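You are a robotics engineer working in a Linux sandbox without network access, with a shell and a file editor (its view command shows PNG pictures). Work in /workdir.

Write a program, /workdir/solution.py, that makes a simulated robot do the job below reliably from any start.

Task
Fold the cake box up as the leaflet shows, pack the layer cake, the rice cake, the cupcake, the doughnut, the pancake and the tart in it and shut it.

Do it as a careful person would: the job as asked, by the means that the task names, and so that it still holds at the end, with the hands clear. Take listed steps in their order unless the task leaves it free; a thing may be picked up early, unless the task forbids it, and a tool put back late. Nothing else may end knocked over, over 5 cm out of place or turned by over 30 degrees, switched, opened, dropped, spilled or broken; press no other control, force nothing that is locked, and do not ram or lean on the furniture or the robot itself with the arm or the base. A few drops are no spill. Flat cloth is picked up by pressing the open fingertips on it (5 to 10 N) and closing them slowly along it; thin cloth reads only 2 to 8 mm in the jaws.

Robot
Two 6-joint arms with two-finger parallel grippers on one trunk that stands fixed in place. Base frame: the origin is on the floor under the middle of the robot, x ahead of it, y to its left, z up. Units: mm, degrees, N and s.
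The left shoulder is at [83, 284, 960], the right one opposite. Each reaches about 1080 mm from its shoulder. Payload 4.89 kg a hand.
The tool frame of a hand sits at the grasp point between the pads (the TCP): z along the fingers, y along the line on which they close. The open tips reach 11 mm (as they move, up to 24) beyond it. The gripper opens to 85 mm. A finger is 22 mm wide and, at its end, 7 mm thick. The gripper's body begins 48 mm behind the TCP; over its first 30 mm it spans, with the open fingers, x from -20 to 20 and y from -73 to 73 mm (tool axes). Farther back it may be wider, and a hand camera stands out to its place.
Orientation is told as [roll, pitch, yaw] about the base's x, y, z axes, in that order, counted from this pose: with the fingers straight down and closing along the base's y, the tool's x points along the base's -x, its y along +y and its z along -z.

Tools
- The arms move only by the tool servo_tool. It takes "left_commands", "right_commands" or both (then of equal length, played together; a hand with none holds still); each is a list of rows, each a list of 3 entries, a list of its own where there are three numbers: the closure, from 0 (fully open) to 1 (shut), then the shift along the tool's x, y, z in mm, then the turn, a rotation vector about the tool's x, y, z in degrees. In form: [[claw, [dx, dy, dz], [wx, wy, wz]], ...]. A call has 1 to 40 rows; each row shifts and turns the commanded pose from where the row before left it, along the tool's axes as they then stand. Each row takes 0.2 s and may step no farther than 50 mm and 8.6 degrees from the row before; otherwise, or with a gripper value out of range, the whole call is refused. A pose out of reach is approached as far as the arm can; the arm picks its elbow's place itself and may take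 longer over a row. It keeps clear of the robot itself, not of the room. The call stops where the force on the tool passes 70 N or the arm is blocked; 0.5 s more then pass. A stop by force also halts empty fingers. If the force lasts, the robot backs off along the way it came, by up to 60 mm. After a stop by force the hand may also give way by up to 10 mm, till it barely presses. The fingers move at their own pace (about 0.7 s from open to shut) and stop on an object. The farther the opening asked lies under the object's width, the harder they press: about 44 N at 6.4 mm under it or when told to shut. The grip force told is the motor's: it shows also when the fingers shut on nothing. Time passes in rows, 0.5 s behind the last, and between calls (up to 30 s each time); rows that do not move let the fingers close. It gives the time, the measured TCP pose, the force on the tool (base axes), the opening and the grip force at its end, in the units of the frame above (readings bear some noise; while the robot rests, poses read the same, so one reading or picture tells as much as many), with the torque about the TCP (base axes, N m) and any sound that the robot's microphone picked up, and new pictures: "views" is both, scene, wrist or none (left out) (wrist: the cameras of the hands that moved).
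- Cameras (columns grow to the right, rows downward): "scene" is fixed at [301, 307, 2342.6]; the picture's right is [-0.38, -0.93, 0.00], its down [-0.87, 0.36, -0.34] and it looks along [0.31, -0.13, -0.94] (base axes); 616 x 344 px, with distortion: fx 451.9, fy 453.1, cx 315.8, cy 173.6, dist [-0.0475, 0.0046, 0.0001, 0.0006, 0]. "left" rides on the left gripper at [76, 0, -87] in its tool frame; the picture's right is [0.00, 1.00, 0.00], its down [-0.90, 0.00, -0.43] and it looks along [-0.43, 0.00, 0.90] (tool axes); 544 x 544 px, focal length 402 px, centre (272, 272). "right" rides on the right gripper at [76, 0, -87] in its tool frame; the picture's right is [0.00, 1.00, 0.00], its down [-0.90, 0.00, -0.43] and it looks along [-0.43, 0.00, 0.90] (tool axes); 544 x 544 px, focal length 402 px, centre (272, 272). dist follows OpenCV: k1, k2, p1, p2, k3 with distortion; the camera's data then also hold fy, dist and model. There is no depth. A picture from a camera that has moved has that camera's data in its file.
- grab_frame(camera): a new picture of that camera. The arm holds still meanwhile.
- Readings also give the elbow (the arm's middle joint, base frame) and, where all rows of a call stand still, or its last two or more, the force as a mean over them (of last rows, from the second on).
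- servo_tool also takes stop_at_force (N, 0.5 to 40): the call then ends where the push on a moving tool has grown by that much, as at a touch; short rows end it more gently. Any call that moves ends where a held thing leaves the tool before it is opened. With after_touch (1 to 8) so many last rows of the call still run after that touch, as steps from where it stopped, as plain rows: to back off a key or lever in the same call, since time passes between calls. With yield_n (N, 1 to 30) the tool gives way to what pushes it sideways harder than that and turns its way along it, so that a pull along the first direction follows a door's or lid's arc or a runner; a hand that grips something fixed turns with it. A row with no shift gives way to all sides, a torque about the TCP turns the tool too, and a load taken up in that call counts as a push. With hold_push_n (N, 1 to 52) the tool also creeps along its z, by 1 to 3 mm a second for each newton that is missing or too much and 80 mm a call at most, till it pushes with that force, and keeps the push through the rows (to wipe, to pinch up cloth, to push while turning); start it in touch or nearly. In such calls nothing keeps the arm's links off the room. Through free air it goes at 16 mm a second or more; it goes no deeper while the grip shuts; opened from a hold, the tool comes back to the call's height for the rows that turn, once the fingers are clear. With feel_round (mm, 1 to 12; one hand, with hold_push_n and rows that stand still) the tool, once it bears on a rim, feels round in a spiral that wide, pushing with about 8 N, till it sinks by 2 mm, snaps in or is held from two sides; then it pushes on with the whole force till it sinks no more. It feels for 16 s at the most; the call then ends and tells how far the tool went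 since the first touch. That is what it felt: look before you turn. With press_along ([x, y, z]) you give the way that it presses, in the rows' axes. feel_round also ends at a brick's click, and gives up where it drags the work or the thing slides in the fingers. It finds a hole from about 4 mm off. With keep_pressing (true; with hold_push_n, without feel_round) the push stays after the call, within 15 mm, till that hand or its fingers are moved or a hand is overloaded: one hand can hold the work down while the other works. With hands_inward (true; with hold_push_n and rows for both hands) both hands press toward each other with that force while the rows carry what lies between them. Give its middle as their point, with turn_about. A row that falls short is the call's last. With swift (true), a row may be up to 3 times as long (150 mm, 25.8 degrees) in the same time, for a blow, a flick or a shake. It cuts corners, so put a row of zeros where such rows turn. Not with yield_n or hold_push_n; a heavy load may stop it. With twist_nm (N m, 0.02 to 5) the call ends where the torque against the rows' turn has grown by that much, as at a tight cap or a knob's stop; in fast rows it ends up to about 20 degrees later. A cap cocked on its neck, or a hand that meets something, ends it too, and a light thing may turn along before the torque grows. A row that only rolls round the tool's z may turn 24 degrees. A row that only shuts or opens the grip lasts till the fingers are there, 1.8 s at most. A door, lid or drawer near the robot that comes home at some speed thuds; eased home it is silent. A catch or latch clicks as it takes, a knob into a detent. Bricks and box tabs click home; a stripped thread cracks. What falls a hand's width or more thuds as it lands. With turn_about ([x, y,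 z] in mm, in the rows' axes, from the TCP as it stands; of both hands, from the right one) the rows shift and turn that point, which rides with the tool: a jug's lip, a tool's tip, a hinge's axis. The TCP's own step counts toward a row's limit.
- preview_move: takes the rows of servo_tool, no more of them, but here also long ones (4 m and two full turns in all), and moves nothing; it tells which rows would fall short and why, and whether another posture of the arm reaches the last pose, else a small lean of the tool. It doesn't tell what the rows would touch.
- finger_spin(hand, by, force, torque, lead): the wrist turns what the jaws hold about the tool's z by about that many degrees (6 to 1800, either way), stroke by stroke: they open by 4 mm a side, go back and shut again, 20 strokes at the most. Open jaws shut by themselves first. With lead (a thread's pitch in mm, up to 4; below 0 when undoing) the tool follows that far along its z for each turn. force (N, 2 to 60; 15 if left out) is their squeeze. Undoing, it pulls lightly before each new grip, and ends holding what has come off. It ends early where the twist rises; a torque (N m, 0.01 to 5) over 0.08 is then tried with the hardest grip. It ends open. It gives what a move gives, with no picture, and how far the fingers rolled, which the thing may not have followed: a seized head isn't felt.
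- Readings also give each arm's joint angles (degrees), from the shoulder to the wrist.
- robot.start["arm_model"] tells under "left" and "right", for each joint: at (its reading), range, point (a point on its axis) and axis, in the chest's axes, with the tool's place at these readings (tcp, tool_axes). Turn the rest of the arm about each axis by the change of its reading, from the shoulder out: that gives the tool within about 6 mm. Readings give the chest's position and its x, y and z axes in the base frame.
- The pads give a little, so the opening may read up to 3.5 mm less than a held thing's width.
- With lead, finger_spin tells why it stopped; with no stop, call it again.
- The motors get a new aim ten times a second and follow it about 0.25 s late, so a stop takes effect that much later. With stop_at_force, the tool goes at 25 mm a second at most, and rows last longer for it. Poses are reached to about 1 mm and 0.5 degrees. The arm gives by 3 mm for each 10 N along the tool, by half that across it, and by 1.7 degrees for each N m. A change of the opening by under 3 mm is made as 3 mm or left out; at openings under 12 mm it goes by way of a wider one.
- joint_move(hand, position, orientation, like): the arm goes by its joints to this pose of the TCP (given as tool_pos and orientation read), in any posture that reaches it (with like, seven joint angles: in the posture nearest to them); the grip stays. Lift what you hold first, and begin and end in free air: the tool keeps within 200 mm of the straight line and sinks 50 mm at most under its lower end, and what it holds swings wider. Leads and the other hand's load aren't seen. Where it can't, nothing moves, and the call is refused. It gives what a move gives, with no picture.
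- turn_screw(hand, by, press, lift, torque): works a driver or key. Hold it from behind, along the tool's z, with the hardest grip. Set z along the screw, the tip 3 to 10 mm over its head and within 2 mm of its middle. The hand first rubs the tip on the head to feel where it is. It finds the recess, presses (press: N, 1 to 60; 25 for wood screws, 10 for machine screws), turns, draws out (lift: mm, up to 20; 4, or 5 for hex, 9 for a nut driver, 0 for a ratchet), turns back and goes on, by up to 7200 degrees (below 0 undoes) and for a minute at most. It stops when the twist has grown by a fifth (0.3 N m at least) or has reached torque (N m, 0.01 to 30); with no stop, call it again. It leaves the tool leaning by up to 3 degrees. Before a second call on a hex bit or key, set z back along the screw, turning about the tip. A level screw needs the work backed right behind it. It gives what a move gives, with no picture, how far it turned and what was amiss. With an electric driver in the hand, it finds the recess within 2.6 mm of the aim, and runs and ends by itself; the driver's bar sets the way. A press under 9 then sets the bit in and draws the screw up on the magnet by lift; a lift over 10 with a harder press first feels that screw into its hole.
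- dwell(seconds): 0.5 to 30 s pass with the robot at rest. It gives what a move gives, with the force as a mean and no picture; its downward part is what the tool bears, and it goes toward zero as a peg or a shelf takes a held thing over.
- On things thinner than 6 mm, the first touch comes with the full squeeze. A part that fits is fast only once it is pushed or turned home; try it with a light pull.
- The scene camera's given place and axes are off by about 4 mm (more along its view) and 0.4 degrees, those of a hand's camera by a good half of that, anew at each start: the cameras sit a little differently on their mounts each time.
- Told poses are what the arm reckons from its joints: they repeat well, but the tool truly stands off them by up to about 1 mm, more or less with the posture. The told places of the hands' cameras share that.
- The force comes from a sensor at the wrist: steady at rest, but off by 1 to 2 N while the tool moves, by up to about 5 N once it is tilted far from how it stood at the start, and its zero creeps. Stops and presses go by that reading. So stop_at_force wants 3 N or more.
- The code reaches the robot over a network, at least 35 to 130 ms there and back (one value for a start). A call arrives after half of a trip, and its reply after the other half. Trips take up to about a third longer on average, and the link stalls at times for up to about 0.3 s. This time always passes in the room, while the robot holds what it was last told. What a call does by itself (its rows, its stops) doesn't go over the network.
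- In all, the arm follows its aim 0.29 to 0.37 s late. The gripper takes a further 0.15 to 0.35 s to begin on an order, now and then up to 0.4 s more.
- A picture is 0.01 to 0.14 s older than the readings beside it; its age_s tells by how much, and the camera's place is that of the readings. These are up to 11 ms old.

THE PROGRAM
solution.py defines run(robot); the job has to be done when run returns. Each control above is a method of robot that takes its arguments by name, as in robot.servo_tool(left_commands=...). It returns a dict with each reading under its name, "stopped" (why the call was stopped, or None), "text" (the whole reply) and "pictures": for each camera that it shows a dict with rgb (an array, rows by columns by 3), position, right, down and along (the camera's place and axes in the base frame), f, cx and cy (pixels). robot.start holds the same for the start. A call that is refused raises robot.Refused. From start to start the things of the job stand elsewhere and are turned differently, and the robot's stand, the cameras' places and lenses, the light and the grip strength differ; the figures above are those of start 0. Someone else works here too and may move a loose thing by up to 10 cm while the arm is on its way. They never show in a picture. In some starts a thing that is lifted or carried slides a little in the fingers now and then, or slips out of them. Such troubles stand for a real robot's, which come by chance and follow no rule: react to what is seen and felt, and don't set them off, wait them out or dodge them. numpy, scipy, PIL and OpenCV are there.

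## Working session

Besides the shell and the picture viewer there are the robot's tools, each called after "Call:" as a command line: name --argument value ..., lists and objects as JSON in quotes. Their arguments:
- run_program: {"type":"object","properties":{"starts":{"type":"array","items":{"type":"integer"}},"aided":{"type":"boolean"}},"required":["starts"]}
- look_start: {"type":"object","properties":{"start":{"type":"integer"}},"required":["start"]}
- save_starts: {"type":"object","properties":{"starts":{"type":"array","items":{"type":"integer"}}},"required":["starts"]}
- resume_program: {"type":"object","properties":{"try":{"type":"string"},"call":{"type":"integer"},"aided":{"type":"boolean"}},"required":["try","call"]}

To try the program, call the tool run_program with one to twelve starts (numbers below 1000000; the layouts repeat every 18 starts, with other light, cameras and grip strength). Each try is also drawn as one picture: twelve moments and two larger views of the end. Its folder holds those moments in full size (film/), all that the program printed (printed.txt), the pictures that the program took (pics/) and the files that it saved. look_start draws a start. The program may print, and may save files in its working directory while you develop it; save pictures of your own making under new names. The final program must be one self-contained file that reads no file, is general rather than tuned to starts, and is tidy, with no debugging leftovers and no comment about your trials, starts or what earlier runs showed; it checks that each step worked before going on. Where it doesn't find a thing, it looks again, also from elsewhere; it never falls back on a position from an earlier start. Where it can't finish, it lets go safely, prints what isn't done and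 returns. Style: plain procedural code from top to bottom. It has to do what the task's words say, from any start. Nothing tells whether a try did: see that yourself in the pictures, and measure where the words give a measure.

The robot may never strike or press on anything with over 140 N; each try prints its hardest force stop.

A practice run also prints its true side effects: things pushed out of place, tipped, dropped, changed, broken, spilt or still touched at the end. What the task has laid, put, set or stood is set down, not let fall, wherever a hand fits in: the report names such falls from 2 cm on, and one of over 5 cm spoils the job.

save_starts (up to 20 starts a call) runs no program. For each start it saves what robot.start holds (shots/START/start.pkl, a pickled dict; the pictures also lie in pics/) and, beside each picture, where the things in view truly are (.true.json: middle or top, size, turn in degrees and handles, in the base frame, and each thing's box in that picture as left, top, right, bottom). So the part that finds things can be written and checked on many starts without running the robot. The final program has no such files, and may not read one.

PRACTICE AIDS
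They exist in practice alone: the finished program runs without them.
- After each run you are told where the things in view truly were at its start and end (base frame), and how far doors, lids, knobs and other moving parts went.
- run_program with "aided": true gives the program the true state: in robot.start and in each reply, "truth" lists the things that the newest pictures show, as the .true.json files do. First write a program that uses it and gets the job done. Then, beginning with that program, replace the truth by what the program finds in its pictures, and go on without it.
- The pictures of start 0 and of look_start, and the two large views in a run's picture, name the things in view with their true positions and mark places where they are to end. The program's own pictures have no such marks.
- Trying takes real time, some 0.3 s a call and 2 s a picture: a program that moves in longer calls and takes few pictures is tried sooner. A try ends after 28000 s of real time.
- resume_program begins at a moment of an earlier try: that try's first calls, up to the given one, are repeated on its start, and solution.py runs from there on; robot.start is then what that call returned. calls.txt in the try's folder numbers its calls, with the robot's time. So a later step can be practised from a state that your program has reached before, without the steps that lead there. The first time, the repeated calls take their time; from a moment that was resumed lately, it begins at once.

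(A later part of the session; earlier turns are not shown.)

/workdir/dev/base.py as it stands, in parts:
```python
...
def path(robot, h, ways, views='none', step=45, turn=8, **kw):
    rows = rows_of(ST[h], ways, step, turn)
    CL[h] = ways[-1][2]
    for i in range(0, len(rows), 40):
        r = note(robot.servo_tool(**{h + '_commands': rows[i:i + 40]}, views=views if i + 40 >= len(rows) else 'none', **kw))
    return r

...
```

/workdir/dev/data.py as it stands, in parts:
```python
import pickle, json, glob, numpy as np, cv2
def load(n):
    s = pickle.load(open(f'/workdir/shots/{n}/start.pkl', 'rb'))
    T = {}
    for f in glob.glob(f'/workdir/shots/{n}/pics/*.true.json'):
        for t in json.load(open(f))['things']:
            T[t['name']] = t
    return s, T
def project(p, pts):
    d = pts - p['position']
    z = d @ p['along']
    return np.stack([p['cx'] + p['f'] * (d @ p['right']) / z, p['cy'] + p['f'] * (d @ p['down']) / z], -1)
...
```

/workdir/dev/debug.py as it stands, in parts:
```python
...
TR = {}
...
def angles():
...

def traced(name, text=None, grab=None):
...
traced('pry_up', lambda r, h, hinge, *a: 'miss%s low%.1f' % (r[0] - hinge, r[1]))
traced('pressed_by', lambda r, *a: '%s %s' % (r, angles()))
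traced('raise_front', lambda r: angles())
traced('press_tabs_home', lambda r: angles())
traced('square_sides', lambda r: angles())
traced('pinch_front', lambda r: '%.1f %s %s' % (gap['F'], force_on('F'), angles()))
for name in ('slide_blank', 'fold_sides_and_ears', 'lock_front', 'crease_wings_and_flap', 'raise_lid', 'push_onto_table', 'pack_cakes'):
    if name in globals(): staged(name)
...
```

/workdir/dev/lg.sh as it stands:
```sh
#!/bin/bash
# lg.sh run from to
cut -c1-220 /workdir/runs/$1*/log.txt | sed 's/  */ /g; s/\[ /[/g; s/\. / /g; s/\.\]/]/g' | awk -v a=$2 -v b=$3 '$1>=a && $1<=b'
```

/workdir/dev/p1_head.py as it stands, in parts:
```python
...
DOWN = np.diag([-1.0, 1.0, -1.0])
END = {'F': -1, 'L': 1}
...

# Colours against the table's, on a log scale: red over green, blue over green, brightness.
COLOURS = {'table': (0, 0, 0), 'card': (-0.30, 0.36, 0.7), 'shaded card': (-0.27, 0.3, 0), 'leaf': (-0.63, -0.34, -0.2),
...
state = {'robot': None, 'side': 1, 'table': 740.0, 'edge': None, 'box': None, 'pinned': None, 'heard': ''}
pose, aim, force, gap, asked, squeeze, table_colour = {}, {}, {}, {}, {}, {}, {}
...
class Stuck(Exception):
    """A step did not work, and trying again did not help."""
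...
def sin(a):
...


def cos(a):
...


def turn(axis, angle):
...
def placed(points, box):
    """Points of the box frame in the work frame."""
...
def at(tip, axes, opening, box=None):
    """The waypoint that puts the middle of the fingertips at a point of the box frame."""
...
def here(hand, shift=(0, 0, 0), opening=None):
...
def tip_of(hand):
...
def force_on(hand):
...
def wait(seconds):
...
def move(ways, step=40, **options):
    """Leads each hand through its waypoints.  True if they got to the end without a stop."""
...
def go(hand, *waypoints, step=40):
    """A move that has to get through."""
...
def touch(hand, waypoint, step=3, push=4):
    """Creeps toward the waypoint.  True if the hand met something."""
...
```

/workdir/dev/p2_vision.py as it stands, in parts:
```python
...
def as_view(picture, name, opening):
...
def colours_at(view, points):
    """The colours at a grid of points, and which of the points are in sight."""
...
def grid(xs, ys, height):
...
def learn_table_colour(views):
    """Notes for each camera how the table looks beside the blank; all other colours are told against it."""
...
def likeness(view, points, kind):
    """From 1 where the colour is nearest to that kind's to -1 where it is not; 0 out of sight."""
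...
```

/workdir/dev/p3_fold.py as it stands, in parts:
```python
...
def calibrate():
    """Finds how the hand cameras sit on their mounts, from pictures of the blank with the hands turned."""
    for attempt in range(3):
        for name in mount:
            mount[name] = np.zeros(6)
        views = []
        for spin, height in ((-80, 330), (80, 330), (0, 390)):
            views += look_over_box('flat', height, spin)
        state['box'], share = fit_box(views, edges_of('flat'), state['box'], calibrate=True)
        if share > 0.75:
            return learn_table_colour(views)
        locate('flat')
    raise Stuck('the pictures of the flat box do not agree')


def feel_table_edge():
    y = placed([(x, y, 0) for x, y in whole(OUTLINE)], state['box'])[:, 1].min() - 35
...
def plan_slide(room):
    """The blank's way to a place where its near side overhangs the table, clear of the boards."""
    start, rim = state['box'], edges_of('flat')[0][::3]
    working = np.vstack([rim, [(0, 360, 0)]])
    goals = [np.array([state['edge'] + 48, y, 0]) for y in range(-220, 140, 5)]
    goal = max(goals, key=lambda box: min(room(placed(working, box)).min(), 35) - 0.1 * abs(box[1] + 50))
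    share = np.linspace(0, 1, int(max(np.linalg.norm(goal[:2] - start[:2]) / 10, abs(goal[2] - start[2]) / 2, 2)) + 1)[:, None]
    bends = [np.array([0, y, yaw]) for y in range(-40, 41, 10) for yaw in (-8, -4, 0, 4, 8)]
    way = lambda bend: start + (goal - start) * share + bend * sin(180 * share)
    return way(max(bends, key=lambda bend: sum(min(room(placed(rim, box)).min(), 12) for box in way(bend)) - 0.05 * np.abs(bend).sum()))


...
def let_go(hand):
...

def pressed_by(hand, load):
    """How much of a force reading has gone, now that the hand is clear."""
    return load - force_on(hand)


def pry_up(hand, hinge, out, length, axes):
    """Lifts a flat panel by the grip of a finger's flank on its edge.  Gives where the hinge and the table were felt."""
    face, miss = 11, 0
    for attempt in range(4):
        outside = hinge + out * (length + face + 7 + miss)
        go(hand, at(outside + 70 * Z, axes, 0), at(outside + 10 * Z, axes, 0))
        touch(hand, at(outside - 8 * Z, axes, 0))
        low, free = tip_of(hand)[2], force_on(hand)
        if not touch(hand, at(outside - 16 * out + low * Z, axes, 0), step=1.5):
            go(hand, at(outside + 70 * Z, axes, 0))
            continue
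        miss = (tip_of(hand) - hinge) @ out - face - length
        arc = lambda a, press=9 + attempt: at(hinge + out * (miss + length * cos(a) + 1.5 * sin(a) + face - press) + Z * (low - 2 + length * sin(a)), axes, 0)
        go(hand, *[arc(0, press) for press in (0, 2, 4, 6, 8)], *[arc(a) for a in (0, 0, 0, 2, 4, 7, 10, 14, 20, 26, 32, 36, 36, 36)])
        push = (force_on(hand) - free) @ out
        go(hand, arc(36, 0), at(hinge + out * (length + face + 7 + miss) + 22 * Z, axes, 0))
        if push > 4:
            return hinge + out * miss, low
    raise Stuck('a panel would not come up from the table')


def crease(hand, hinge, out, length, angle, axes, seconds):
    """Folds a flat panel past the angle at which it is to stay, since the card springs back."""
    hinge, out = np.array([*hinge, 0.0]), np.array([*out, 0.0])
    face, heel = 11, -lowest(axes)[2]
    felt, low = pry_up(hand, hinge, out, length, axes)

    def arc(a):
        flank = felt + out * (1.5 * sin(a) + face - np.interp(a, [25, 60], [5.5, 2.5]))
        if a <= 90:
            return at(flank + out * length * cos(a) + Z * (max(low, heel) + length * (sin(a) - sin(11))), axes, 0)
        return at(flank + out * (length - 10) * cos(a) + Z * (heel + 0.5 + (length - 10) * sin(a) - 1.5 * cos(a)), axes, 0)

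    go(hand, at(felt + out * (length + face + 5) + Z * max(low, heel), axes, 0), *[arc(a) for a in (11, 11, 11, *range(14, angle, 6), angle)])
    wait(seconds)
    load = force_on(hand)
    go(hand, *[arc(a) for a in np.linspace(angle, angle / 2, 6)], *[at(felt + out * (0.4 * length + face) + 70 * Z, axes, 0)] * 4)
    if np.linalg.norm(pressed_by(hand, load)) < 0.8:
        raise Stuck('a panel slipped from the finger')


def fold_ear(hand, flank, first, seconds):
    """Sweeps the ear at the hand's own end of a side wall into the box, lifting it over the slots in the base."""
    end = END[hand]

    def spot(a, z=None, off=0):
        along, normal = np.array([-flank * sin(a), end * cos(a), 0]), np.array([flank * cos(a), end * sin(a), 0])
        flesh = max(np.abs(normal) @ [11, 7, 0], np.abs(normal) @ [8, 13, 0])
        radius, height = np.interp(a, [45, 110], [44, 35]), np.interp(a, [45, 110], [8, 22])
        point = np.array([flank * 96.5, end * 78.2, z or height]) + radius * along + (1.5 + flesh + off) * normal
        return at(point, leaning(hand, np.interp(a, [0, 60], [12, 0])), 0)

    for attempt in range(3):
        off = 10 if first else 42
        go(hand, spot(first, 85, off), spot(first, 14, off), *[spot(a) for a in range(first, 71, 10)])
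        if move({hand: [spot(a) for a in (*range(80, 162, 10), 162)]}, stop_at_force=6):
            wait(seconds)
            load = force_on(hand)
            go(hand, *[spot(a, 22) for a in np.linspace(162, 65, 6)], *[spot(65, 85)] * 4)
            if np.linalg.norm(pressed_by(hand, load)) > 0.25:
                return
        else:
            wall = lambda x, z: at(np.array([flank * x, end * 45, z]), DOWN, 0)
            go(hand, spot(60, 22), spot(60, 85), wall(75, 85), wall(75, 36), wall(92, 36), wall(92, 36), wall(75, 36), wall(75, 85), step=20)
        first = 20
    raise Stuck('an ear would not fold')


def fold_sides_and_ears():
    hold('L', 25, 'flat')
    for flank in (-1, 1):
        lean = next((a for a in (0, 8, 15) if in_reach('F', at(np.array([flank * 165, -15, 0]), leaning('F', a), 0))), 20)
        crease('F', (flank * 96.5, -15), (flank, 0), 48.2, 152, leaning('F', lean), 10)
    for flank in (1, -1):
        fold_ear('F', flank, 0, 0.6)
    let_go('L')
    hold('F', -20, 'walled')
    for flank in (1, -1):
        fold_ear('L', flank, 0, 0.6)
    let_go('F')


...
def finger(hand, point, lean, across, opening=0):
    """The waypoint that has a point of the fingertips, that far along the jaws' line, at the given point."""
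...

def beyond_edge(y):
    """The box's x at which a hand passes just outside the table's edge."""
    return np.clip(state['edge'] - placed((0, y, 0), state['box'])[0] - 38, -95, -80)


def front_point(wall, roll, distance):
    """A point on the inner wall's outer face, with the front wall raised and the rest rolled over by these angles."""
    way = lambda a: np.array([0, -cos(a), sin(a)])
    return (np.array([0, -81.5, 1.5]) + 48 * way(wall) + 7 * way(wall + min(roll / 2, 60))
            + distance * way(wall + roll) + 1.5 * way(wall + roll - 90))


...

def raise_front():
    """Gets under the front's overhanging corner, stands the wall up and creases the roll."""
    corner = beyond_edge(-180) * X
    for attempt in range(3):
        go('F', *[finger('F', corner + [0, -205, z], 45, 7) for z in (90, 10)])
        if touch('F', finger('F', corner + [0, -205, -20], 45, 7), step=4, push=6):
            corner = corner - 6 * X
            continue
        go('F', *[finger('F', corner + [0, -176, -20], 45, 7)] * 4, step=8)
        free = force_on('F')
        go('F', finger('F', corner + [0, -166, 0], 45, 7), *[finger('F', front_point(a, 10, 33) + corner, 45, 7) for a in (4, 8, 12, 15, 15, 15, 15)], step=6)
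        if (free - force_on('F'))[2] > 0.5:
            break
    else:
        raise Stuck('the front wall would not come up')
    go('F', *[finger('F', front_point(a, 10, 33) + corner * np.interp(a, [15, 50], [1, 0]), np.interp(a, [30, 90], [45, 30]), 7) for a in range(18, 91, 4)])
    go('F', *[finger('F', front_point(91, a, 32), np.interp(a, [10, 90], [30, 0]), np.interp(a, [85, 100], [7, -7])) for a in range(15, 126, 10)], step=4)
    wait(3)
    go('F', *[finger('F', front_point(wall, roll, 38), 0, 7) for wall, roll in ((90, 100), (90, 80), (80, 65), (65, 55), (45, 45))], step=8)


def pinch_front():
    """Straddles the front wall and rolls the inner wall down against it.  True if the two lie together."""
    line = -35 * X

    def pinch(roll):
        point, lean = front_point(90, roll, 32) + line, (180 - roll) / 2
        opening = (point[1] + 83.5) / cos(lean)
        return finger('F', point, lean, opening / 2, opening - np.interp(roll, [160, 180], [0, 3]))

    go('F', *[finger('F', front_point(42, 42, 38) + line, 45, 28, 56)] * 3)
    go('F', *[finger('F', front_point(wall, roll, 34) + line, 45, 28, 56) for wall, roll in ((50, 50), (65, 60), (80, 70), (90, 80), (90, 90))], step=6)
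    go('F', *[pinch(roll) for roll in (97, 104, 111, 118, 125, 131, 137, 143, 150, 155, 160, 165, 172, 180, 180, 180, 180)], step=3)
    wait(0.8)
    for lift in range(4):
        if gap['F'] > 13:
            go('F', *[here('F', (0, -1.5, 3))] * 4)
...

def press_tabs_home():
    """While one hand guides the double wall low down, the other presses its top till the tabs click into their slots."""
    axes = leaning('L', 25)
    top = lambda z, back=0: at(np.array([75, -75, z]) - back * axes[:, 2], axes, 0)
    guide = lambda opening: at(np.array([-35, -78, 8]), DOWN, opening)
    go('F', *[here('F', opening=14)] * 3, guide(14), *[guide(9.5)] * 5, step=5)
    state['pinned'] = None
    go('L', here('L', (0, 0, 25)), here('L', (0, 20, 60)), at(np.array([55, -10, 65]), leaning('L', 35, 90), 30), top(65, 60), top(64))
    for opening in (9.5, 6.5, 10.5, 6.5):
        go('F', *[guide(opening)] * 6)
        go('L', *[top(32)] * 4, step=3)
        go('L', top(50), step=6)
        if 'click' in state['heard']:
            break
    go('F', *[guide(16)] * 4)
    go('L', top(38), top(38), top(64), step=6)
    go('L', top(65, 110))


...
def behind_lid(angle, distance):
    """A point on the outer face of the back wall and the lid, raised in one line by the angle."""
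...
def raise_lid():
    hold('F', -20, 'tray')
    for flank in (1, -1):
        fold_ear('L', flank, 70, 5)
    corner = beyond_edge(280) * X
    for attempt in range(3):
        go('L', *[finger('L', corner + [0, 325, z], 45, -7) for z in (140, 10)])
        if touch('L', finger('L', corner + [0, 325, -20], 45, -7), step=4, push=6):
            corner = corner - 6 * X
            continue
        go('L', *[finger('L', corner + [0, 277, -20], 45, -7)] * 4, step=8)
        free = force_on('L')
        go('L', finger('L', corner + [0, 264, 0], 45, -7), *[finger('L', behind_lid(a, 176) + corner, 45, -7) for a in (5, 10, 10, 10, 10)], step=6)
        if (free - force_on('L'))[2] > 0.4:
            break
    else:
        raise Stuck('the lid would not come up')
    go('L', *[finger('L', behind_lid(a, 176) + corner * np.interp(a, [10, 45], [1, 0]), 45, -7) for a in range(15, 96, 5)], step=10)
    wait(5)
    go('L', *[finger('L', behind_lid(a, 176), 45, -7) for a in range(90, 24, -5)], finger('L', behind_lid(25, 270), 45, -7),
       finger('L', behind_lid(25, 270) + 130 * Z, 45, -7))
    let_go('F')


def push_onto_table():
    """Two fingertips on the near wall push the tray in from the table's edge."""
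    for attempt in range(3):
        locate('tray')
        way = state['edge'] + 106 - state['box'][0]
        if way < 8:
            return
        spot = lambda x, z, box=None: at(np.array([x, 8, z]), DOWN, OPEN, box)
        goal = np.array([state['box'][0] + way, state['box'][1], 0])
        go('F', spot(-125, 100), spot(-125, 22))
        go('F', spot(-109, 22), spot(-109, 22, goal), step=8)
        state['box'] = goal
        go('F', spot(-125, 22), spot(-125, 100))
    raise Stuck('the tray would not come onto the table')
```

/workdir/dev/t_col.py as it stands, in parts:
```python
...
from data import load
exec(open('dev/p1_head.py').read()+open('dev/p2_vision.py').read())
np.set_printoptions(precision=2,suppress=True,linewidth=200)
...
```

Call:
resume_program --try "042_start1" --call 31 --aided true

```text
start 1: the program ran to its end; ended at 529 s after 189 calls; force stops 0; side effects: none; picture: runs/045_start1/film.png
truly, at the start (base frame, mm): cake box middle [784.0, 136.0, 741.0], turned 169.0 degrees; layer cake middle [862.0, 413.0, 765.0], turned 65.0 degrees; cake box inside top [783.0, 134.0, 743.0], turned 169.0 degrees; rice cake middle [798.0, -318.0, 765.0], turned -73.0 degrees; cupcake middle [792.0, 461.0, 767.0], turned 53.0 degrees; doughnut middle [882.0, -307.0, 760.0], turned -85.0 degrees; pancake middle [722.0, 510.0, 761.0], turned 68.0 degrees; tart middle [967.0, -296.0, 761.0], turned -70.0 degrees; cake box right front ear middle [685.0, 264.0, 741.0], turned to -0.0 degrees (shut 90.0, open 0.0); cake box right side middle [665.0, 158.0, 741.0], turned to 0.0 degrees (shut 90.0, open 0.0); cake box inner wall middle [813.0, 293.0, 741.0], turned to 0.0 degrees (shut 90.0, open 0.0); cake box wall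 top middle [808.0, 267.0, 741.0], turned to -0.0 degrees (shut 90.0, open 0.0); cake box front wall middle [803.0, 240.0, 741.0], turned to -0.0 degrees (shut 90.0, open 0.0); leaf board middle [792.0, 461.0, 745.0], turned 58.0 degrees; cake box right back ear middle [646.0, 55.0, 741.0], turned to 0.0 degrees (shut 90.0, open 0.0); cake box lid flap middle [729.0, -161.0, 741.0], turned to 0.0 degrees (shut 90.0, open 0.0)
truly, at the end (base frame, mm): cake box middle [714.0, 116.0, 741.0], turned -169.0 degrees; layer cake middle [862.0, 413.0, 765.0], turned 65.0 degrees; cake box inside top [714.0, 114.0, 743.0], turned -169.0 degrees; rice cake middle [798.0, -318.0, 765.0], turned -73.0 degrees; cupcake middle [792.0, 461.0, 767.0], turned 53.0 degrees; doughnut middle [882.0, -307.0, 760.0], turned -85.0 degrees; pancake middle [722.0, 510.0, 761.0], turned 68.0 degrees; tart middle [967.0, -296.0, 761.0], turned -70.0 degrees; cake box lid flap middle [764.0, -136.0, 870.0], turned to -37.6 degrees (shut 90.0, open 0.0); cake box right lid wing middle [660.0, -67.0, 837.0], turned to 100.1 degrees (shut 90.0, open 0.0); cake box lid middle [749.0, -58.0, 821.0], turned to -0.3 degrees (shut 90.0, open 0.0); cake box wall top middle [698.0, 193.0, 789.0], turned to 90.8 degrees (shut 90.0, open 0.0); cake box left lid wing middle [834.0, -32.0, 837.0], turned to 100.9 degrees (shut 90.0, open 0.0); cake box inner wall middle [699.0, 189.0, 766.0], turned to 88.4 degrees (shut 90.0, open 0.0); cake box front wall middle [697.0, 196.0, 766.0], turned to 89.4 degrees (shut 90.0, open 0.0); cake box right side middle [619.0, 97.0, 766.0], turned to 89.2 degrees (shut 90.0, open 0.0)
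truly, parts that move: cake box right front ear turns from 90 (shut) to 0 (open) degrees: -0 at the start, -39.3 to 157.1 on the way, 89.6 at the end; cake box right side turns from 90 (shut) to 0 (open) degrees: 0 at the start, -0.6 to 149.3 on the way, 89.2 at the end; cake box inner wall turns from 90 (shut) to 0 (open) degrees: 0 at the start, 0 to 109.4 on the way, 88.4 at the end; cake box wall top turns from 90 (shut) to 0 (open) degrees: -0 at the start, -0 to 98.4 on the way, 90.8 at the end; cake box front wall turns from 90 (shut) to 0 (open) degrees: -0 at the start, -0 to 90.5 on the way, 89.4 at the end; cake box right back ear turns from 90 (shut) to 0 (open) degrees: 0 at the start, -39.3 to 163.2 on the way, 96.5 at the end; cake box lid flap turns from 90 (shut) to 0 (open) degrees: 0 at the start, -76.5 to 91.7 on the way, -37.6 at the end; cake box lid turns from 90 (shut) to 0 (open) degrees: -0 at the start, -0.3 to 10.1 on the way, -0.3 at the end
locate #35 flat [650.8 -65.8   0.6] err[ 0.8 -0.8  0.6] 0.95 
hold #39 L shift[ 0.7 -1.6 -0. ] 0.91
pry_up #44 miss[-0.6  0.   0. ] low-8.6
pressed_b #47 [-8.1 -0.3  6.8] rbe=-19 rfe=-19 rs=89
pry_up #52 miss[1.5 0.  0. ] low0.1
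pressed_b #55 [ 8.7 -0.2  6.8] lbe=-13 lfe=-13 ls=87 rbe=-19 rs=89
pressed_b #59 [-0.8  0.   0.7] lbe=-13 lfe=85 ls=80 rbe=-19 rs=89
pressed_b #63 [ 0.4 -1.   0.9] lbe=-13 ls=80 rbe=-19 rfe=86 rs=81
locate #68 walled [653.8 -65.4   0.5] err[ 0.8 -0.4  0.5] 0.95 lfe=85 rbe=-19 rfe=86 rs=81
hold #72 F shift[1.  0.2 0.2] 1.00
pressed_b #76 [-0.3 -0.1  0.1] lbe=86 lfe=85 ls=80 rfe=86 rs=81
pressed_b #80 [ 0.9 -0.3 -0.4] lfe=85 ls=80 rbe=85 rfe=86 rs=83
locate #85 walled [654.8 -65.1   0.5] err[ 0.8 -0.1  0.5] 0.93 lfe=85 rbe=85 rfe=86 rs=83
hold #89 L shift[ 0.9 -1.7 -0.1] 0.85
square_si #95 lbe=86 lfe=85 ls=88 rbe=85 rfe=86 rs=89
raise_fro #107 fw=40 lbe=86 ls=88 rbe=85 rs=89 wt=55
pinch_fro #115 15.1 [  5.8  16.2 -14.4] fw=89 iw=84 lbe=86 rbe=85 rfe=90 rs=90 wt=82
locate #121 lid [657.1 -74.5   0.7] err[1.1 0.5 0.7] 0.94 fw=52 iw=48 lfe=86 ls=88 rfe=87 rs=89 wt=56
hold #125 L shift[-2.5 -2.4 -0.8] 0.35
square_si #131 fw=52 iw=48 lbe=86 ls=88 rbe=85 rfe=87 rs=89
pinch_fro #137 9.7 [ 3.4  3.1 -7.4] fw=90 iw=109 lbe=86 lfe=90 rbe=85 rfe=90 wt=71
   ! heard: click, click
press_tab #146 fw=89 iw=88 lfe=90 ls=89 rbe=85 rfe=90 rs=89 wt=91
locate #150 locked [658.3 -73.6   1.4] err[ 1.3 -0.6  0.4] 0.99 fw=89 iw=88 lfe=90 ls=89 rbe=85 rs=89 wt=91
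hold #154 F shift[-0.5  0.7 -0.1] 0.99
pry_up #159 miss[0.3 0.  0. ] low-7.8
pressed_b #162 [-2.6 -0.8  2.2] lbe=86 rbe=85 rlw=100 rs=89
pry_up #167 miss[2.4 0.  0. ] low0.1
pressed_b #170 [3.3 0.7 4. ] lbe=86 llw=101 rbe=85 rlw=100 rs=89
pry_up #175 miss[ 0.  -0.9  0. ] low0.4
pressed_b #178 [-0.6  3.7 -1.5] lbe=86 llw=101 lf=48 rbe=85 rlw=100 rs=89
locate #183 tray [658.6 -75.7   1.1] err[-0.4 -0.7  0.1] 0.68 fw=89 iw=88 lfe=90 lf=48 rlw=100 rs=89 wt=91
hold #187 F shift[-0.4 -0.   0.1] 0.65
pressed_b #191 [-1.6  0.1  0.3] fw=89 iw=88 lbe=95 lfe=90 ls=89 rs=89 wt=91
pressed_b #195 [1.7 0.9 1. ] fw=89 iw=88 lfe=90 ls=89 rbe=97 rs=89 wt=91
locate #214 tray [691.  -99.3 -22.5] err[ 1.  -1.3  0.5] 0.73 fw=89 iw=88 lfe=90 lf=-38 rlw=100 rs=89 wt=91
locate #220 tray [ 713.  -116.8  -11.2] err[-1.  -0.8 -0.2] 0.66 fw=89 iw=88 llw=101 lf=-38 rlw=100 rs=89 wt=91
```

```bash
cd /workdir; dev/lg.sh 045 96 146 | sed 's/ L\[0[^ ]* [^ ]* 7\.[0-9]\]\[[^]]*\] g3[0-9]\/[0-9.]*//; s/lbe=8[0-9] //; s/rbe=8[0-9] //' ; dev/lg.sh 045 196 216 | sed 's/fw=89 iw=88//; s/wt=91//'
```

```text
96 216.6 lock_front/raise_fron [656 -66 0] F[-94.7 -209.7 4.5][-2.5 -3.4 0.2] g0/19.4 L[-0.3 31.1 7.7][-2.7 1.9 39.6] g31/5.4 ls=88 rfe=86 rs=89
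97 218.9 raise_fron/touch [656 -66 0] F[-94.3 -210.2 -25.6][-2 -3.5 0 ] g0/20.0 L[-0.3 31.1 7.7][-2.2 1.8 38.8] g31/5.9 ls=88 rfe=86 rs=89
98 221.1 lock_front/raise_fron [656 -66 0] F[-94.5 -181.3 -25.8][-2.7 -2.9 -0.7] g0/19.7 L[-0.3 31.1 7.7][-2 1.6 39 ] g31/5.6 ls=88 rfe=86 rs=89
99 224.8 lock_front/raise_fron [656 -66 0] F[-94.1 -170.3 22.4][-3.3 -4.5 -1.2] g0/19.9 L[-0.3 31.1 7.7][-2.2 1.8 39 ] g31/5.3 iw=7 ls=88 rfe=86 rs=89 wt=8
100 226.4 lock_front/raise_fron [656 -66 0] F[-94.6 -210.1 4.2][-3.2 -2.9 0.6] g0/19.3 L[-0.3 31.1 7.7][-2 2.1 39.2] g31/5.0 ls=88 rfe=86 rs=89
101 228.7 raise_fron/touch [656 -66 0] F[-94.1 -209.5 -26.5][-1.6 -3 0.1] g0/19.2 L[-0.3 31.1 7.7][-2.3 1.5 39.2] g31/5.3 ls=88 rfe=86 rs=89
102 230.8 lock_front/raise_fron [656 -66 0] F[-94.1 -181.7 -26.8][-2.7 -3.2 0.7] g0/19.7 L[-0.3 31.1 7.7][-2.1 1.4 39 ] g31/5.3 ls=88 rfe=86 rs=89
103 234.6 lock_front/raise_fron [656 -66 0] F[-94.9 -170.8 21.9][-3 -3.4 -1.3] g0/19.8 L[-0.3 31.1 7.7][-1.9 1.5 38.9] g31/5.0 iw=6 ls=88 rfe=86 rs=89 wt=7
104 239.1 lock_front/raise_fron [656 -66 0] F[0.6 -82.9 84.6][-1.8 -3.1 -0.4] g0/19.4 L[-0.3 31.1 7.7][-1.7 1.5 38.8] g31/5.0 fw=88 iw=6 lfe=89 rfe=89 wt=7
105 245.0 lock_front/raise_fron [656 -66 0] F[1.4 -39.7 36.5][-0.6 2.2 5.5] g0/19.4 L[-0.3 31.1 7.7][-1.5 1.5 38.7] g31/5.5 fw=90 iw=15 lfe=93 rfe=90 wt=98
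106 248.6 raise_fron/wait [656 -66 0] F[1.4 -39.8 36.4][-0.5 1.9 5.4] g0/19.1 L[-0.3 31.1 7.7][-1.5 1 38.6] g31/4.9 fw=90 iw=15 lfe=90 rfe=90 wt=98
107 252.6 lock_front/raise_fron [656 -66 0] F[0.7 -127.3 78.3][-0.2 0.9 -0.5] g0/19.4 L[-0.3 31.1 7.7][-1.9 1.5 39.1] g31/4.9 fw=40 ls=88 rs=89 wt=55
108 254.9 lock_front/pinch_fron [656 -66 0] F[-34.3 -145.3 58 ][-2.3 -3.2 -1 ] g56/0.0 L[-0.2 31.1 7.7][-1.9 1.1 38.5] g31/5.3 fw=50 rfe=86 rs=88 wt=55
109 259.4 lock_front/pinch_fron [657 -66 0] F[-34.6 -62.4 37.4][-1.7 -4 2.3] g57/1.2 L[-0.2 31.1 7.7][-1.5 1.1 38.8] g31/5.3 fw=86 iw=5 rfe=89 rs=88 wt=80
110 263.6 lock_front/pinch_fron [657 -66 0] F[-34.4 -74.1 25.2][0.2 9.1 6.3] g18/25.2 L[-0.2 31.1 7.7][-1.3 0.3 38.4] g31/4.9 fw=89 iw=62 rfe=90 rs=90 wt=97
111 264.9 pinch_fron/wait [657 -66 0] F[-34.3 -74.1 25.2][0.3 9.1 6.6] g18/24.9 L[-0.2 31.1 7.7][-1.3 0.1 38.3] g31/5.0 fw=89 iw=62 rfe=90 rs=90 wt=97
112 266.5 lock_front/pinch_fron [657 -67 0] F[-34.2 -74.2 25.2][3.7 13.6 -1 ] g18/24.7 L[-0.2 31 7.7][-1.8 -0.4 38.7] g31/4.8 fw=89 iw=63 rfe=90 rs=90 wt=96
113 268.0 lock_front/pinch_fron [656 -68 0] F[-33.8 -74 25.2][5.2 16.3 -8.2] g18/24.8 L[-0.2 30.9 7.7][-3 -3.3 38.9] g31/5.4 fw=89 iw=64 rfe=90 rs=90 wt=96
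114 269.5 lock_front/pinch_fron [656 -69 0] F[-34.4 -74.7 25.4][5.5 16.9 -13 ] g18/24.9 L[-0.2 30.9 7.8][-3.6 -6 38.6] g31/4.3 fw=89 iw=66 rfe=90 rs=90 wt=94
115 271.1 lock_front/pinch_fron [656 -70 0] F[-34.5 -75.7 28 ][5.8 16.2 -14.4] g15/18.5 L[-0.3 30.8 8.4][-4.1 -10 40.1] g31/4.5 fw=89 iw=84 rfe=90 rs=90 wt=82
116 272.1 lock_front/let_go [656 -75 1] F[-33.9 -80.4 32.8][-0.1 0.4 -0.6] g14/26.6 L[-2.9 77.9 61.2][0.1 0.5 0.1] g29/0.2 fw=89 iw=90 rfe=90 rs=90 wt=78
117 273.1 lock_front/let_go [657 -75 1] F[-33.9 -80.5 32.8][0.5 0.2 -0.8] g14/26.9 L[0.6 89.3 88.2][0.3 0.5 -1.4] g29/0.1 fw=89 iw=92 lfe=90 rfe=90 rs=90 wt=77
118 275.6 lock_front [656 -75 0] F[-33.8 -80.5 134.4][-0.1 0.9 -1 ] g40/0.0 L[0.7 89.1 88.1][-0.1 0.2 -0.5] g29/0.1 fw=52 iw=48 rfe=87 wt=56
119 278.9 locate/look_over_ [656 -75 0] F[-14.5 -88.6 291.4][0.3 0.5 -0.3] g85/0.0 L[-15.5 210.9 292.4][0.4 -0.1 0.5] g85/0.0 fw=52 iw=48 lfe=86 ls=88 rfe=87 rs=89 wt=56
122 282.7 lock_front/hold [656 -75 0] F[-15.7 -85 291.5][0 0.3 -0.4] g85/0.0 L[0.3 55.7 56.7][-0.4 0.8 0.7] g30/0.2 iw=48 lfe=86 ls=88 rs=89
123 286.0 hold/touch [656 -76 0] F[-15.6 -85 291.4][0.5 0.4 -0.9] g85/0.1 L[-0.7 29.5 8.3][0.5 -0.9 1.5] g30/0.5 fw=52 iw=48 ls=88 rfe=87 rs=89
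124 288.0 lock_front/hold [656 -76 0] F[-16.7 -84.9 292.1][0.6 0.2 -0.8] g85/0.1 fw=52 iw=48 lfe=86 ls=88 rs=89
126 290.7 lock_front/square_sid [657 -76 0] F[133.6 -45.2 36.2][0 0.3 0.1] g0/21.9 fw=52 iw=48 lfe=86 ls=88 rs=89
127 292.6 lock_front/square_sid [657 -76 0] F[107 -45.1 36.5][7.6 -0.6 -0.5] g0/16.8 fw=52 iw=48 lfe=89 ls=92 rs=89
128 293.9 lock_front/square_sid [657 -76 0] F[124 -44.8 85.8][0.2 0.5 -0.7] g0/21.2 fw=52 iw=48 lfe=85 ls=88 rs=89
129 296.5 lock_front/square_sid [657 -76 0] F[-136.1 -45 36.3][-0.2 0.9 0.1] g0/21.4 fw=52 iw=48 ls=88 rfe=87 rs=89
130 298.4 lock_front/square_sid [657 -76 0] F[-108.4 -45.2 36.2][-5.3 -1.2 -0.2] g0/17.2 fw=52 iw=48 ls=88 rfe=89 rs=92
131 299.7 lock_front/square_sid [657 -76 0] F[-126.5 -45.1 85.9][0.1 0.1 -0.7] g0/22.0 fw=52 iw=48 ls=88 rfe=87 rs=89
132 302.1 lock_front/pinch_fron [657 -76 0] F[-34 -145.4 58 ][-2 -3.2 -0.3] g56/0.1 fw=52 iw=48 ls=88 rfe=87 wt=56
133 306.6 lock_front/pinch_fron [658 -76 0] F[-33.8 -63.8 37.3][-2.3 -8.3 2.6] g57/2.1 fw=88 iw=48 rfe=89 rs=88 wt=56
134 311.3 lock_front/pinch_fron [658 -76 0] F[-34.2 -76.7 22 ][0.5 3.3 1.3] g17/21.0 fw=89 iw=80 rfe=90 rs=89 wt=84
135 312.7 pinch_fron/wait [658 -76 0] F[-34.1 -76.7 22 ][0.5 3 1.6] g17/21.9 fw=89 iw=81 rfe=90 rs=89 wt=84
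136 314.3 lock_front/pinch_fron [658 -76 0] F[-34.3 -77 22.2][2.7 5.9 -3.8] g17/19.4 fw=89 iw=85 rfe=90 rs=89 wt=82
137 316.6 lock_front/pinch_fron [658 -76 0] F[-34.4 -79.8 23.4][3.4 3.1 -7.4] g10/14.9 fw=90 iw=109 lfe=90 rfe=90 wt=71
138 321.7 lock_front/press_tabs [658 -76 0] F[-33.8 -78.6 8.5][-0.3 -4.9 1 ] g11/2.3 fw=90 iw=101 lfe=90 rfe=90 wt=78
139 322.8 lock_front/press_tabs [657 -73 1] F[-33.3 -76.8 7.6][-0.3 0.4 0.8] g9/9.4 L[-2.1 44.9 40 ][-0.2 0.4 0.5] g29/0.0 fw=90 iw=100 lfe=90 rfe=90 wt=80
140 326.9 lock_front/press_tabs [657 -73 1] F[-33.3 -76.7 7.7][0.1 0.8 0.7] g9/8.9 L[74.9 -75.4 63.5][0.4 0.4 0 ] g0/20.3 fw=90 iw=100 lfe=90 ls=89 rfe=90 rs=89 wt=80
141 329.7 lock_front/press_tabs [657 -73 1] F[-33.2 -76.6 7.7][0.2 0.5 0.4] g9/8.3 L[74.9 -75.5 63.6][-0.2 0 -0.2] g0/20.4 fw=90 iw=100 lfe=90 ls=89 rfe=90 rs=89 wt=80
142 333.2 lock_front/press_tabs [657 -73 1] F[-33.2 -76.6 7.5][3.6 -0 0.4] g9/9.4 L[75.3 -75.4 51.2][-7.7 5.3 34 ] g0/20.0 fw=90 iw=90 lfe=90 ls=89 rfe=90 rs=89 wt=90
143 334.6 lock_front/press_tabs [657 -73 1] F[-33.1 -76.6 7.6][1.3 0.1 0.2] g9/9.6 L[75.2 -75.1 51.6][-0.6 0.8 3.8] g0/20.1 fw=90 iw=90 lfe=90 ls=89 rfe=90 rs=89 wt=90
144 336.1 lock_front/press_tabs [657 -73 1] F[-35.6 -77.7 8.5][-0.1 0.5 -0.2] g16/0.0 L[75.1 -75.2 51.6][-1.1 0.4 3.8] g0/20.6 fw=89 iw=89 lfe=90 ls=89 rfe=90 rs=89 wt=90
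145 338.4 lock_front/press_tabs [657 -73 1] F[-35.6 -77.7 8.4][-0.2 0.6 -0.2] g16/0.0 L[75.2 -75.4 63.9][0.7 1 -0.5] g0/20.5 fw=89 iw=88 lfe=90 ls=89 rfe=90 rs=89 wt=91
146 339.8 lock_front/press_tabs [657 -73 1] F[-35.5 -77.6 8.4][0.3 0.5 -0.4] g16/0.1 L[74.7 -27.8 164.8][0.1 -0 -0.1] g0/20.6 fw=89 iw=88 lfe=90 ls=89 rfe=90 rs=89 wt=91
196 480.6 raise_lid [660 -75 1] F[0.8 -24.2 7.5][-8.1 -2.2 41.5] g32/7.9 L[-92 329.9 4.8][0.1 0.5 0.2] g0/21.4  lfe=90 ls=89 lf=48 rbe=97 rs=89 
197 483.0 raise_lid/touch [660 -75 1] F[0.8 -24.2 7.5][-7.6 -2.1 41.3] g32/8.2 L[-91.6 330.1 -25.1][-0.4 0.7 1 ] g0/21.4  lfe=90 ls=89 lf=48 rbe=97 rs=89 
198 485.7 raise_lid [660 -75 1] F[0.9 -24.2 7.5][-7.6 -2.1 40.9] g32/8.1 L[-92 281.4 -25 ][-0.2 0.3 -0.1] g0/21.2  lfe=90 ls=89 lf=48 rlw=100 rs=89 
199 489.0 raise_lid [660 -75 1] F[0.9 -24.2 7.5][-7.5 -2.3 41.4] g32/7.6 L[-92 259.5 24.6][-0.1 0.3 -0.9] g0/21.4  lfe=90 ls=89 lf=37 rlw=100 rs=89 
200 498.5 raise_lid [696 -91 -25] F[1.3 -24.8 6.4][17.6 2.1 39.6] g32/0.6 L[-10.1 82.9 170.5][-13.6 10.2 -1.8] g0/22.2  lfe=90 l=7 lf=-74 rlw=100 rs=89 
201 499.4 raise_lid [696 -91 -25] F[1.4 -24.9 6.4][19 2.6 39.2] g32/0.3 L[-11.3 76.3 170 ][-17.3 13.5 -1.6] g0/21.5  lfe=90 l=10 lf=-76 rlw=100 rs=89 
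202 505.0 raise_lid/wait [697 -92 -25] F[1.4 -24.9 6.3][19 1.5 39.2] g32/1.6 L[-11 76.2 170 ][-16.2 12.4 -1.2] g0/21.6  lfe=90 l=10 lf=-76 rlw=100 rs=89 
203 509.9 raise_lid [693 -92 -24] F[1.1 -24.7 6.1][10.9 1.7 40 ] g32/4.2 L[3.5 331 239.2][-0.9 0.4 -0.3] g0/21.1 bw=40  lfe=90 ls=89 rbe=97 rs=89 
204 511.0 raise_lid/let_go [690 -98 -23] F[-6.5 -65.7 59.1][-1.4 -1.9 -0.6] g29/0.1 L[3.8 331 238.9][0.1 -0.2 -0.7] g0/21.2  lbe=94 lfe=90 ls=89 rbe=96 rs=89 
205 512.8 raise_lid/let_go [690 -98 -23] F[-1 -77.3 86.7][-1.6 -1.4 -0.4] g29/0.0 L[3.7 330.8 239 ][-0.5 -0.3 -0.7] g0/20.7  lbe=94 lfe=90 ls=89 rbe=96 rs=89 
206 517.0 locate/look_over_ [690 -98 -23] F[-15.2 -50.3 291.2][-0.5 0.9 0 ] g85/0.1 L[-15.7 208.8 291.3][0.1 -0.2 0.6] g85/0.0  lfe=90 lf=-38 rlw=100 rs=89 
209 518.8 locate/look_over_ [690 -98 -23] F[-30 -49.8 351.1][-0.8 0.8 -0.7] g85/0.1 L[-30.4 208.3 351.8][-0.6 -0.2 0.4] g85/0.1  llw=101 lf=-38 rlw=100 rs=89 
212 520.7 locate/look_over_ [690 -98 -23] F[-6 -50.3 250.9][-0.5 0.5 0.1] g85/0.0 L[-6.6 211.3 251.2][-1.1 -0.2 0.2] g85/0.0  lfe=90 lf=-38 rlw=100 rs=89 
215 523.3 push_onto_ [690 -98 -23] F[-125.6 8.3 21.4][-0.3 1 0.7] g85/0.1 L[-124.1 202 251.5][-0.3 -0.3 0.4] g85/0.2 bw=40  lf=-38 rbe=96 rlw=100 rs=89 
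216 525.6 push_onto_ [714 -116 -11] F[-89.4 -28 21.1][-0.5 1.1 -0.1] g85/0.2 L[-124 201.9 251.4][0 -0.5 0.4] g85/0.0 bw=40  lf=-38 rbe=96 rlw=100 rs=89 
```

```bash
cd /workdir
python3 - <<'E'
s=open('dev/p3_fold.py').read()
s=s.replace("state['edge'] + 48, y, 0]","state['edge'] + 42, y, 0]")
a=s.index('def beyond_edge'); b=s.index('def front_point')
s=s[:a]+'''def reach_under(hand, y):
    """Slips the fingertips, just outside the table's edge, under the end of the card that lies at y.  Gives their x."""
    end = END[hand]
    outside = min(state['edge'] - placed((0, y, 0), state['box'])[0] - 21, -60)
    for x in (outside, outside - 7):
        spot = lambda beyond, z: finger(hand, np.array([x, y + end * beyond, z]), 45, -7 * end)
        go(hand, spot(45, 130), spot(45, 22))
        if not touch(hand, spot(45, -7), step=5, push=5):
            go(hand, spot(-4, -7), spot(-17, 0), step=6)
            return x * X
    raise Stuck('there is no room to reach under the card')


'''+s[b:]
a=s.index('def raise_front'); b=s.index('def press_tabs_home')
s=s[:a]+'''def raise_front():
    """Stands the front wall up from its overhanging corner and creases the roll."""
    for attempt in range(3):
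        corner = reach_under('F', -183)
        go('F', *[finger('F', front_point(a, 10, 33) + corner * np.interp(a, [15, 50], [1, 0]), np.interp(a, [30, 90], [45, 30]), 7) for a in range(2, 91, 4)])
        go('F', *[finger('F', front_point(91, a, 32), np.interp(a, [10, 90], [30, 0]), np.interp(a, [85, 100], [7, -7])) for a in range(15, 126, 10)], step=4)
        wait(3)
        load = force_on('F')
        go('F', *[finger('F', front_point(wall, roll, 38), 0, 7) for wall, roll in ((90, 100), (90, 80), (80, 65), (65, 55), (45, 45))], step=8)
        if bore(load, 'F') > 1.5:
            return
    raise Stuck('the front wall would not come up')


def pinch_front():
    """Straddles the front wall and rolls the inner wall down against it.  True if the two lie together."""
    line = -35 * X

    def pinch(roll):
        # The finger goes low on the inner wall and then rises, which draws the tabs over the base.
        point, lean = front_point(90, roll, np.interp(roll, [125, 155, 180], [32, 43, 36])) + line, (180 - roll) / 2
        opening = (point[1] + 83.5) / cos(lean)
        return finger('F', point, lean, opening / 2, opening - np.interp(roll, [155, 180], [0, 4]))

    go('F', *[finger('F', front_point(42, 42, 38) + line, 45, 28, 56)] * 3)
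    go('F', *[finger('F', front_point(wall, roll, 34) + line, 45, 28, 56) for wall, roll in ((50, 50), (65, 60), (80, 70), (90, 80), (90, 90))], step=6)
    go('F', *[pinch(roll) for roll in (*range(97, 150, 7), *range(150, 181, 3))], step=3)
    wait(0.8)
    height = tip_of('F')[2]
    for lift in (3, 6, 9, 12):
        if gap['F'] > 13:
            go('F', *[at(line + [0, gap['F'] / 2 - 84, height + lift], DOWN, 6.5)] * 4)
    return gap['F'] <= 13


'''+s[b:]
a=s.index('def pressed_by'); b=s.index('def pry_up')
s=s[:a]+'''def bore(load, hand):
    """How much of an earlier force reading has gone, now that the hand is clear."""
    wait(0.8)
    return np.linalg.norm(load - force_on(hand))


'''+s[b:]
s=s.replace('''*[at(felt + out * (0.4 * length + face) + 70 * Z, axes, 0)] * 4)
    if np.linalg.norm(pressed_by(hand, load)) < 0.8:''','''at(felt + out * (0.4 * length + face) + 70 * Z, axes, 0))
    if bore(load, hand) < 1.2:''')
s=s.replace('''*[spot(65, 85)] * 4)
            if np.linalg.norm(pressed_by(hand, load)) > 0.25:''','''spot(65, 85))
            if bore(load, hand) > 0.3:''')
s=s.replace("fold_ear('F', flank, 0, 0.6)","fold_ear('F', flank, 0, 1.5)").replace("fold_ear('L', flank, 0, 0.6)","fold_ear('L', flank, 0, 1.5)")
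a=s.index("    corner = beyond_edge(280) * X"); b=s.index('def push_onto_table')
s=s[:a]+'''    for attempt in range(3):
        corner = reach_under('L', 282.6)
        back = lambda angle, distance=176: finger('L', behind_lid(angle, distance) + corner * 0.9, 45, -7)
        go('L', *[back(a) for a in range(5, 96, 5)], step=10)
        wait(5)
        load = force_on('L')
        go('L', *[back(a) for a in range(90, 21, -4)], back(22, 270))
        go('L', here('L', 130 * Z))
        if bore(load, 'L') > 0.3:
            return let_go('F')
    raise Stuck('the lid would not come up')


'''+s[b:]
open('dev/p3_fold.py','w').write(s)

s=open('dev/p1_head.py').read()
s=s.replace('''# Colours against''','''# Length, width and height of each cake, and how high above its foot the fingertips grip it.
CAKES = {'layer cake': (44, 34, 31, 12), 'rice cake': (44, 34, 31, 12), 'cupcake': (43, 43, 35, 12),
         'doughnut': (47, 47, 20, 4), 'pancake': (52, 30, 23, 5), 'tart': (44, 44, 22, 8)}
# The patch of its own colour that a cake shows from above: length, width and height.
PATCHES = {'layer cake': (44, 34, 30), 'rice cake': (44, 34, 28), 'cupcake': (38, 38, 28),
           'doughnut': (46, 46, 11), 'pancake': (52, 29, 15), 'tart': (44, 44, 15)}
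# Colours against''')
open('dev/p1_head.py','w').write(s)

s=open('dev/debug.py').read()
s=s.replace("traced('pressed_by', lambda r, *a: '%s %s' % (r, angles()))","traced('bore', lambda r, *a: '%.1f %s' % (r, angles()))")
s=s.replace("traced('square_sides', lambda r: angles())\n","").replace("traced('raise_front', lambda r: angles())\n","")
s=s.replace("for name in ('slide_blank'",'''def cake_err(r, name):
    t = TR.get(name)
    if r is None or not t: return str(r)
    return '%s err%s yaw%.0f' % (r, r[:2] - np.array(t['centre'][:2]) * [1, state['side']], (r[2] - state['side'] * t['yaw'] + 90) % 180 - 90)
if 'pick' in globals():
    traced('pick', lambda r, hand, name, *a: '%s %s %s sq%.1f' % (name, hand, r, squeeze[hand]))
    traced('set_down', lambda r, hand, name, *a: '%s %s true%s' % (name, r, name in TR and (turn(Z, -state['box'][2]) @ (np.array(TR[name]['centre']) * [1, state['side'], 1] - placed((0, 0, 0), state['box'])), TR[name]['tilt'])))
    traced('lid_is_shut', lambda r: '%s %.2f %s' % (r, state['share'], angles()))
for name in ('slide_blank\'''')
open('dev/debug.py','w').write(s)
E
cat >> dev/p2_vision.py <<'E'


def spot_cake(views, name, xs, ys, foot=10):
    """The x, y and yaw at which a patch of the cake's colour and shape lies within the grid, or None."""
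    length, width, height = PATCHES[name]
    ground, pitch = grid(xs, ys, state['table'] + foot + height), xs[1] - xs[0]
    u, v = grid(*[np.arange(-40, 40.1, pitch)] * 2, 0).transpose(2, 0, 1)[:2]
    best = (0.45, None)
    for view in views:
        like = likeness(view, ground, name)[0]
        for yaw in range(0, 180 if length > width else 1, 3 if pitch < 2 else 10):
            along, across = u * cos(yaw) + v * sin(yaw), v * cos(yaw) - u * sin(yaw)
            outside = np.maximum(np.abs(along) - length / 2, np.abs(across) - width / 2) if length > width else np.hypot(u, v) - width / 2
            inner, ring = np.clip(0.5 - outside / pitch, 0, 1), np.clip(0.5 + outside / pitch, 0, 1) * (outside < 10)
            template = inner / inner.sum() - ring / ring.sum()
            score = cv2.filter2D(np.maximum(like, 0), -1, template.astype(np.float32), borderType=cv2.BORDER_CONSTANT)
            i, j = np.unravel_index(score.argmax(), score.shape)
            if score[i, j] > best[0]:
                best = (score[i, j], np.array([xs[i], ys[j], yaw]))
    state['score'] = best[0]
    return best[1]
E
cat > dev/t_cake.py <<'E'
import sys,time,glob; sys.path.insert(0,'dev')
from data import load
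exec(open('dev/p1_head.py').read()+open('dev/p2_vision.py').read())
np.set_printoptions(precision=1,suppress=True,linewidth=200)
D={}; tiles={}
for n in range(38):
    s,T=load(n)
    state['box']=np.array([*T['cake box']['centre'][:2],T['cake box']['yaw']],float)
    views=[as_view(s['pictures'][k],k,85) for k in ('left','right')]
    learn_table_colour(views)
    views=[v for v in views if np.isfinite(table_colour[v['arm']]).all()]
    for name in CAKES:
        t=T[name]; c=np.array(t['centre'],float)
        vis=[v for v in views if colours_at(v,grid(c[0]+np.arange(-25,26,5.),c[1]+np.arange(-25,26,5.),c[2]+5))[1].all()]
        r=spot_cake(views,name,np.arange(600,1100,2.),np.arange(-700,700,2.))
        if vis:
            D.setdefault(name,[]).append('%d:%s'%(n,None if r is None else '%.0f,%.0f,%.0f/%.2f'%(*(r[:2]-c[:2]),(r[2]-t['yaw']+90)%180-90 if CAKES[name][0]>CAKES[name][1] else 0,state['score'])))
            g=grid(np.arange(40,-40,-1.)+c[0],np.arange(40,-40,-1.)+c[1],750+PATCHES[name][2])
            tiles.setdefault(name,[]).append((likeness(vis[0],g,name)[0]*127+128).astype('u1'))
        elif r is not None and np.linalg.norm(r[:2]-c[:2])>25: print('false',n,name,r,state['score'])
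for k,v in D.items(): print(k,*v)
cv2.imwrite('/tmp/a.png',np.vstack([np.hstack((v*20)[:16]) for v in tiles.values()]))
E
python3 dev/t_cake.py 2>&1 | grep -v -i warn
```

```text
  return _methods._mean(a, axis=axis, dtype=dtype,
  ret = um.true_divide(
doughnut 1:12,-1,0/0.62 5:-2,-2,0/0.68 10:7,1,0/0.68 11:2,3,0/0.77 15:1,-1,0/0.80 24:1,-3,0/0.66 36:1,-2,0/0.61 37:8,-1,0/0.60
tart 1:7,0,0/0.51 2:-1,0,0/0.65 4:0,0,0/0.60 5:-9,1,0/0.50 8:-7,0,0/0.59 10:5,1,0/0.53 11:0,2,0/0.62 15:-1,-2,0/0.61 16:-4,0,0/0.52 18:0,-2,0/0.54 20:-3,2,0/0.60 36:-4,0,0/0.62 37:5,-2,0/0.49
layer cake 2:-2,0,4/0.90 6:-3,-2,5/0.90 7:-1,0,-1/0.92 11:0,-1,4/0.90 13:5,-2,2/0.91 14:1,-3,1/0.94 16:1,1,-2/0.92 19:2,1,5/0.91 20:0,-4,4/0.91 23:-5,-2,-3/0.89 30:-1,0,0/0.92 31:3,2,2/0.94 32:-1,1,1/0.87 37:0,1,-5/0.91
cupcake 2:-2,-2,0/0.89 7:-3,-1,0/0.91 13:2,-3,0/0.93 19:0,3,0/0.89 27:-3,-1,0/0.91 30:-4,-2,0/0.88 31:0,1,0/0.92
pancake 4:0,-2,0/0.85 7:2,1,6/0.70 11:1,0,1/0.92 13:6,0,-1/0.86 17:0,3,-1/0.86 19:2,6,2/0.91 23:-1,3,4/0.88 26:5,5,5/0.82 27:1,1,1/0.83 29:1,2,1/0.91 30:0,-2,-3/0.91 31:4,4,-1/0.91 33:-3,2,1/0.73
rice cake 5:-1,-1,-4/0.88 7:-5,3,3/0.81 10:6,1,-6/0.87 11:2,2,-2/0.90 12:-2,0,-3/0.88 17:-3,1,7/0.86 24:1,-3,3/0.89 25:-1,3,3/0.84 35:-3,-1,-3/0.85 36:0,-1,2/0.84 37:6,-4,3/0.83
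```

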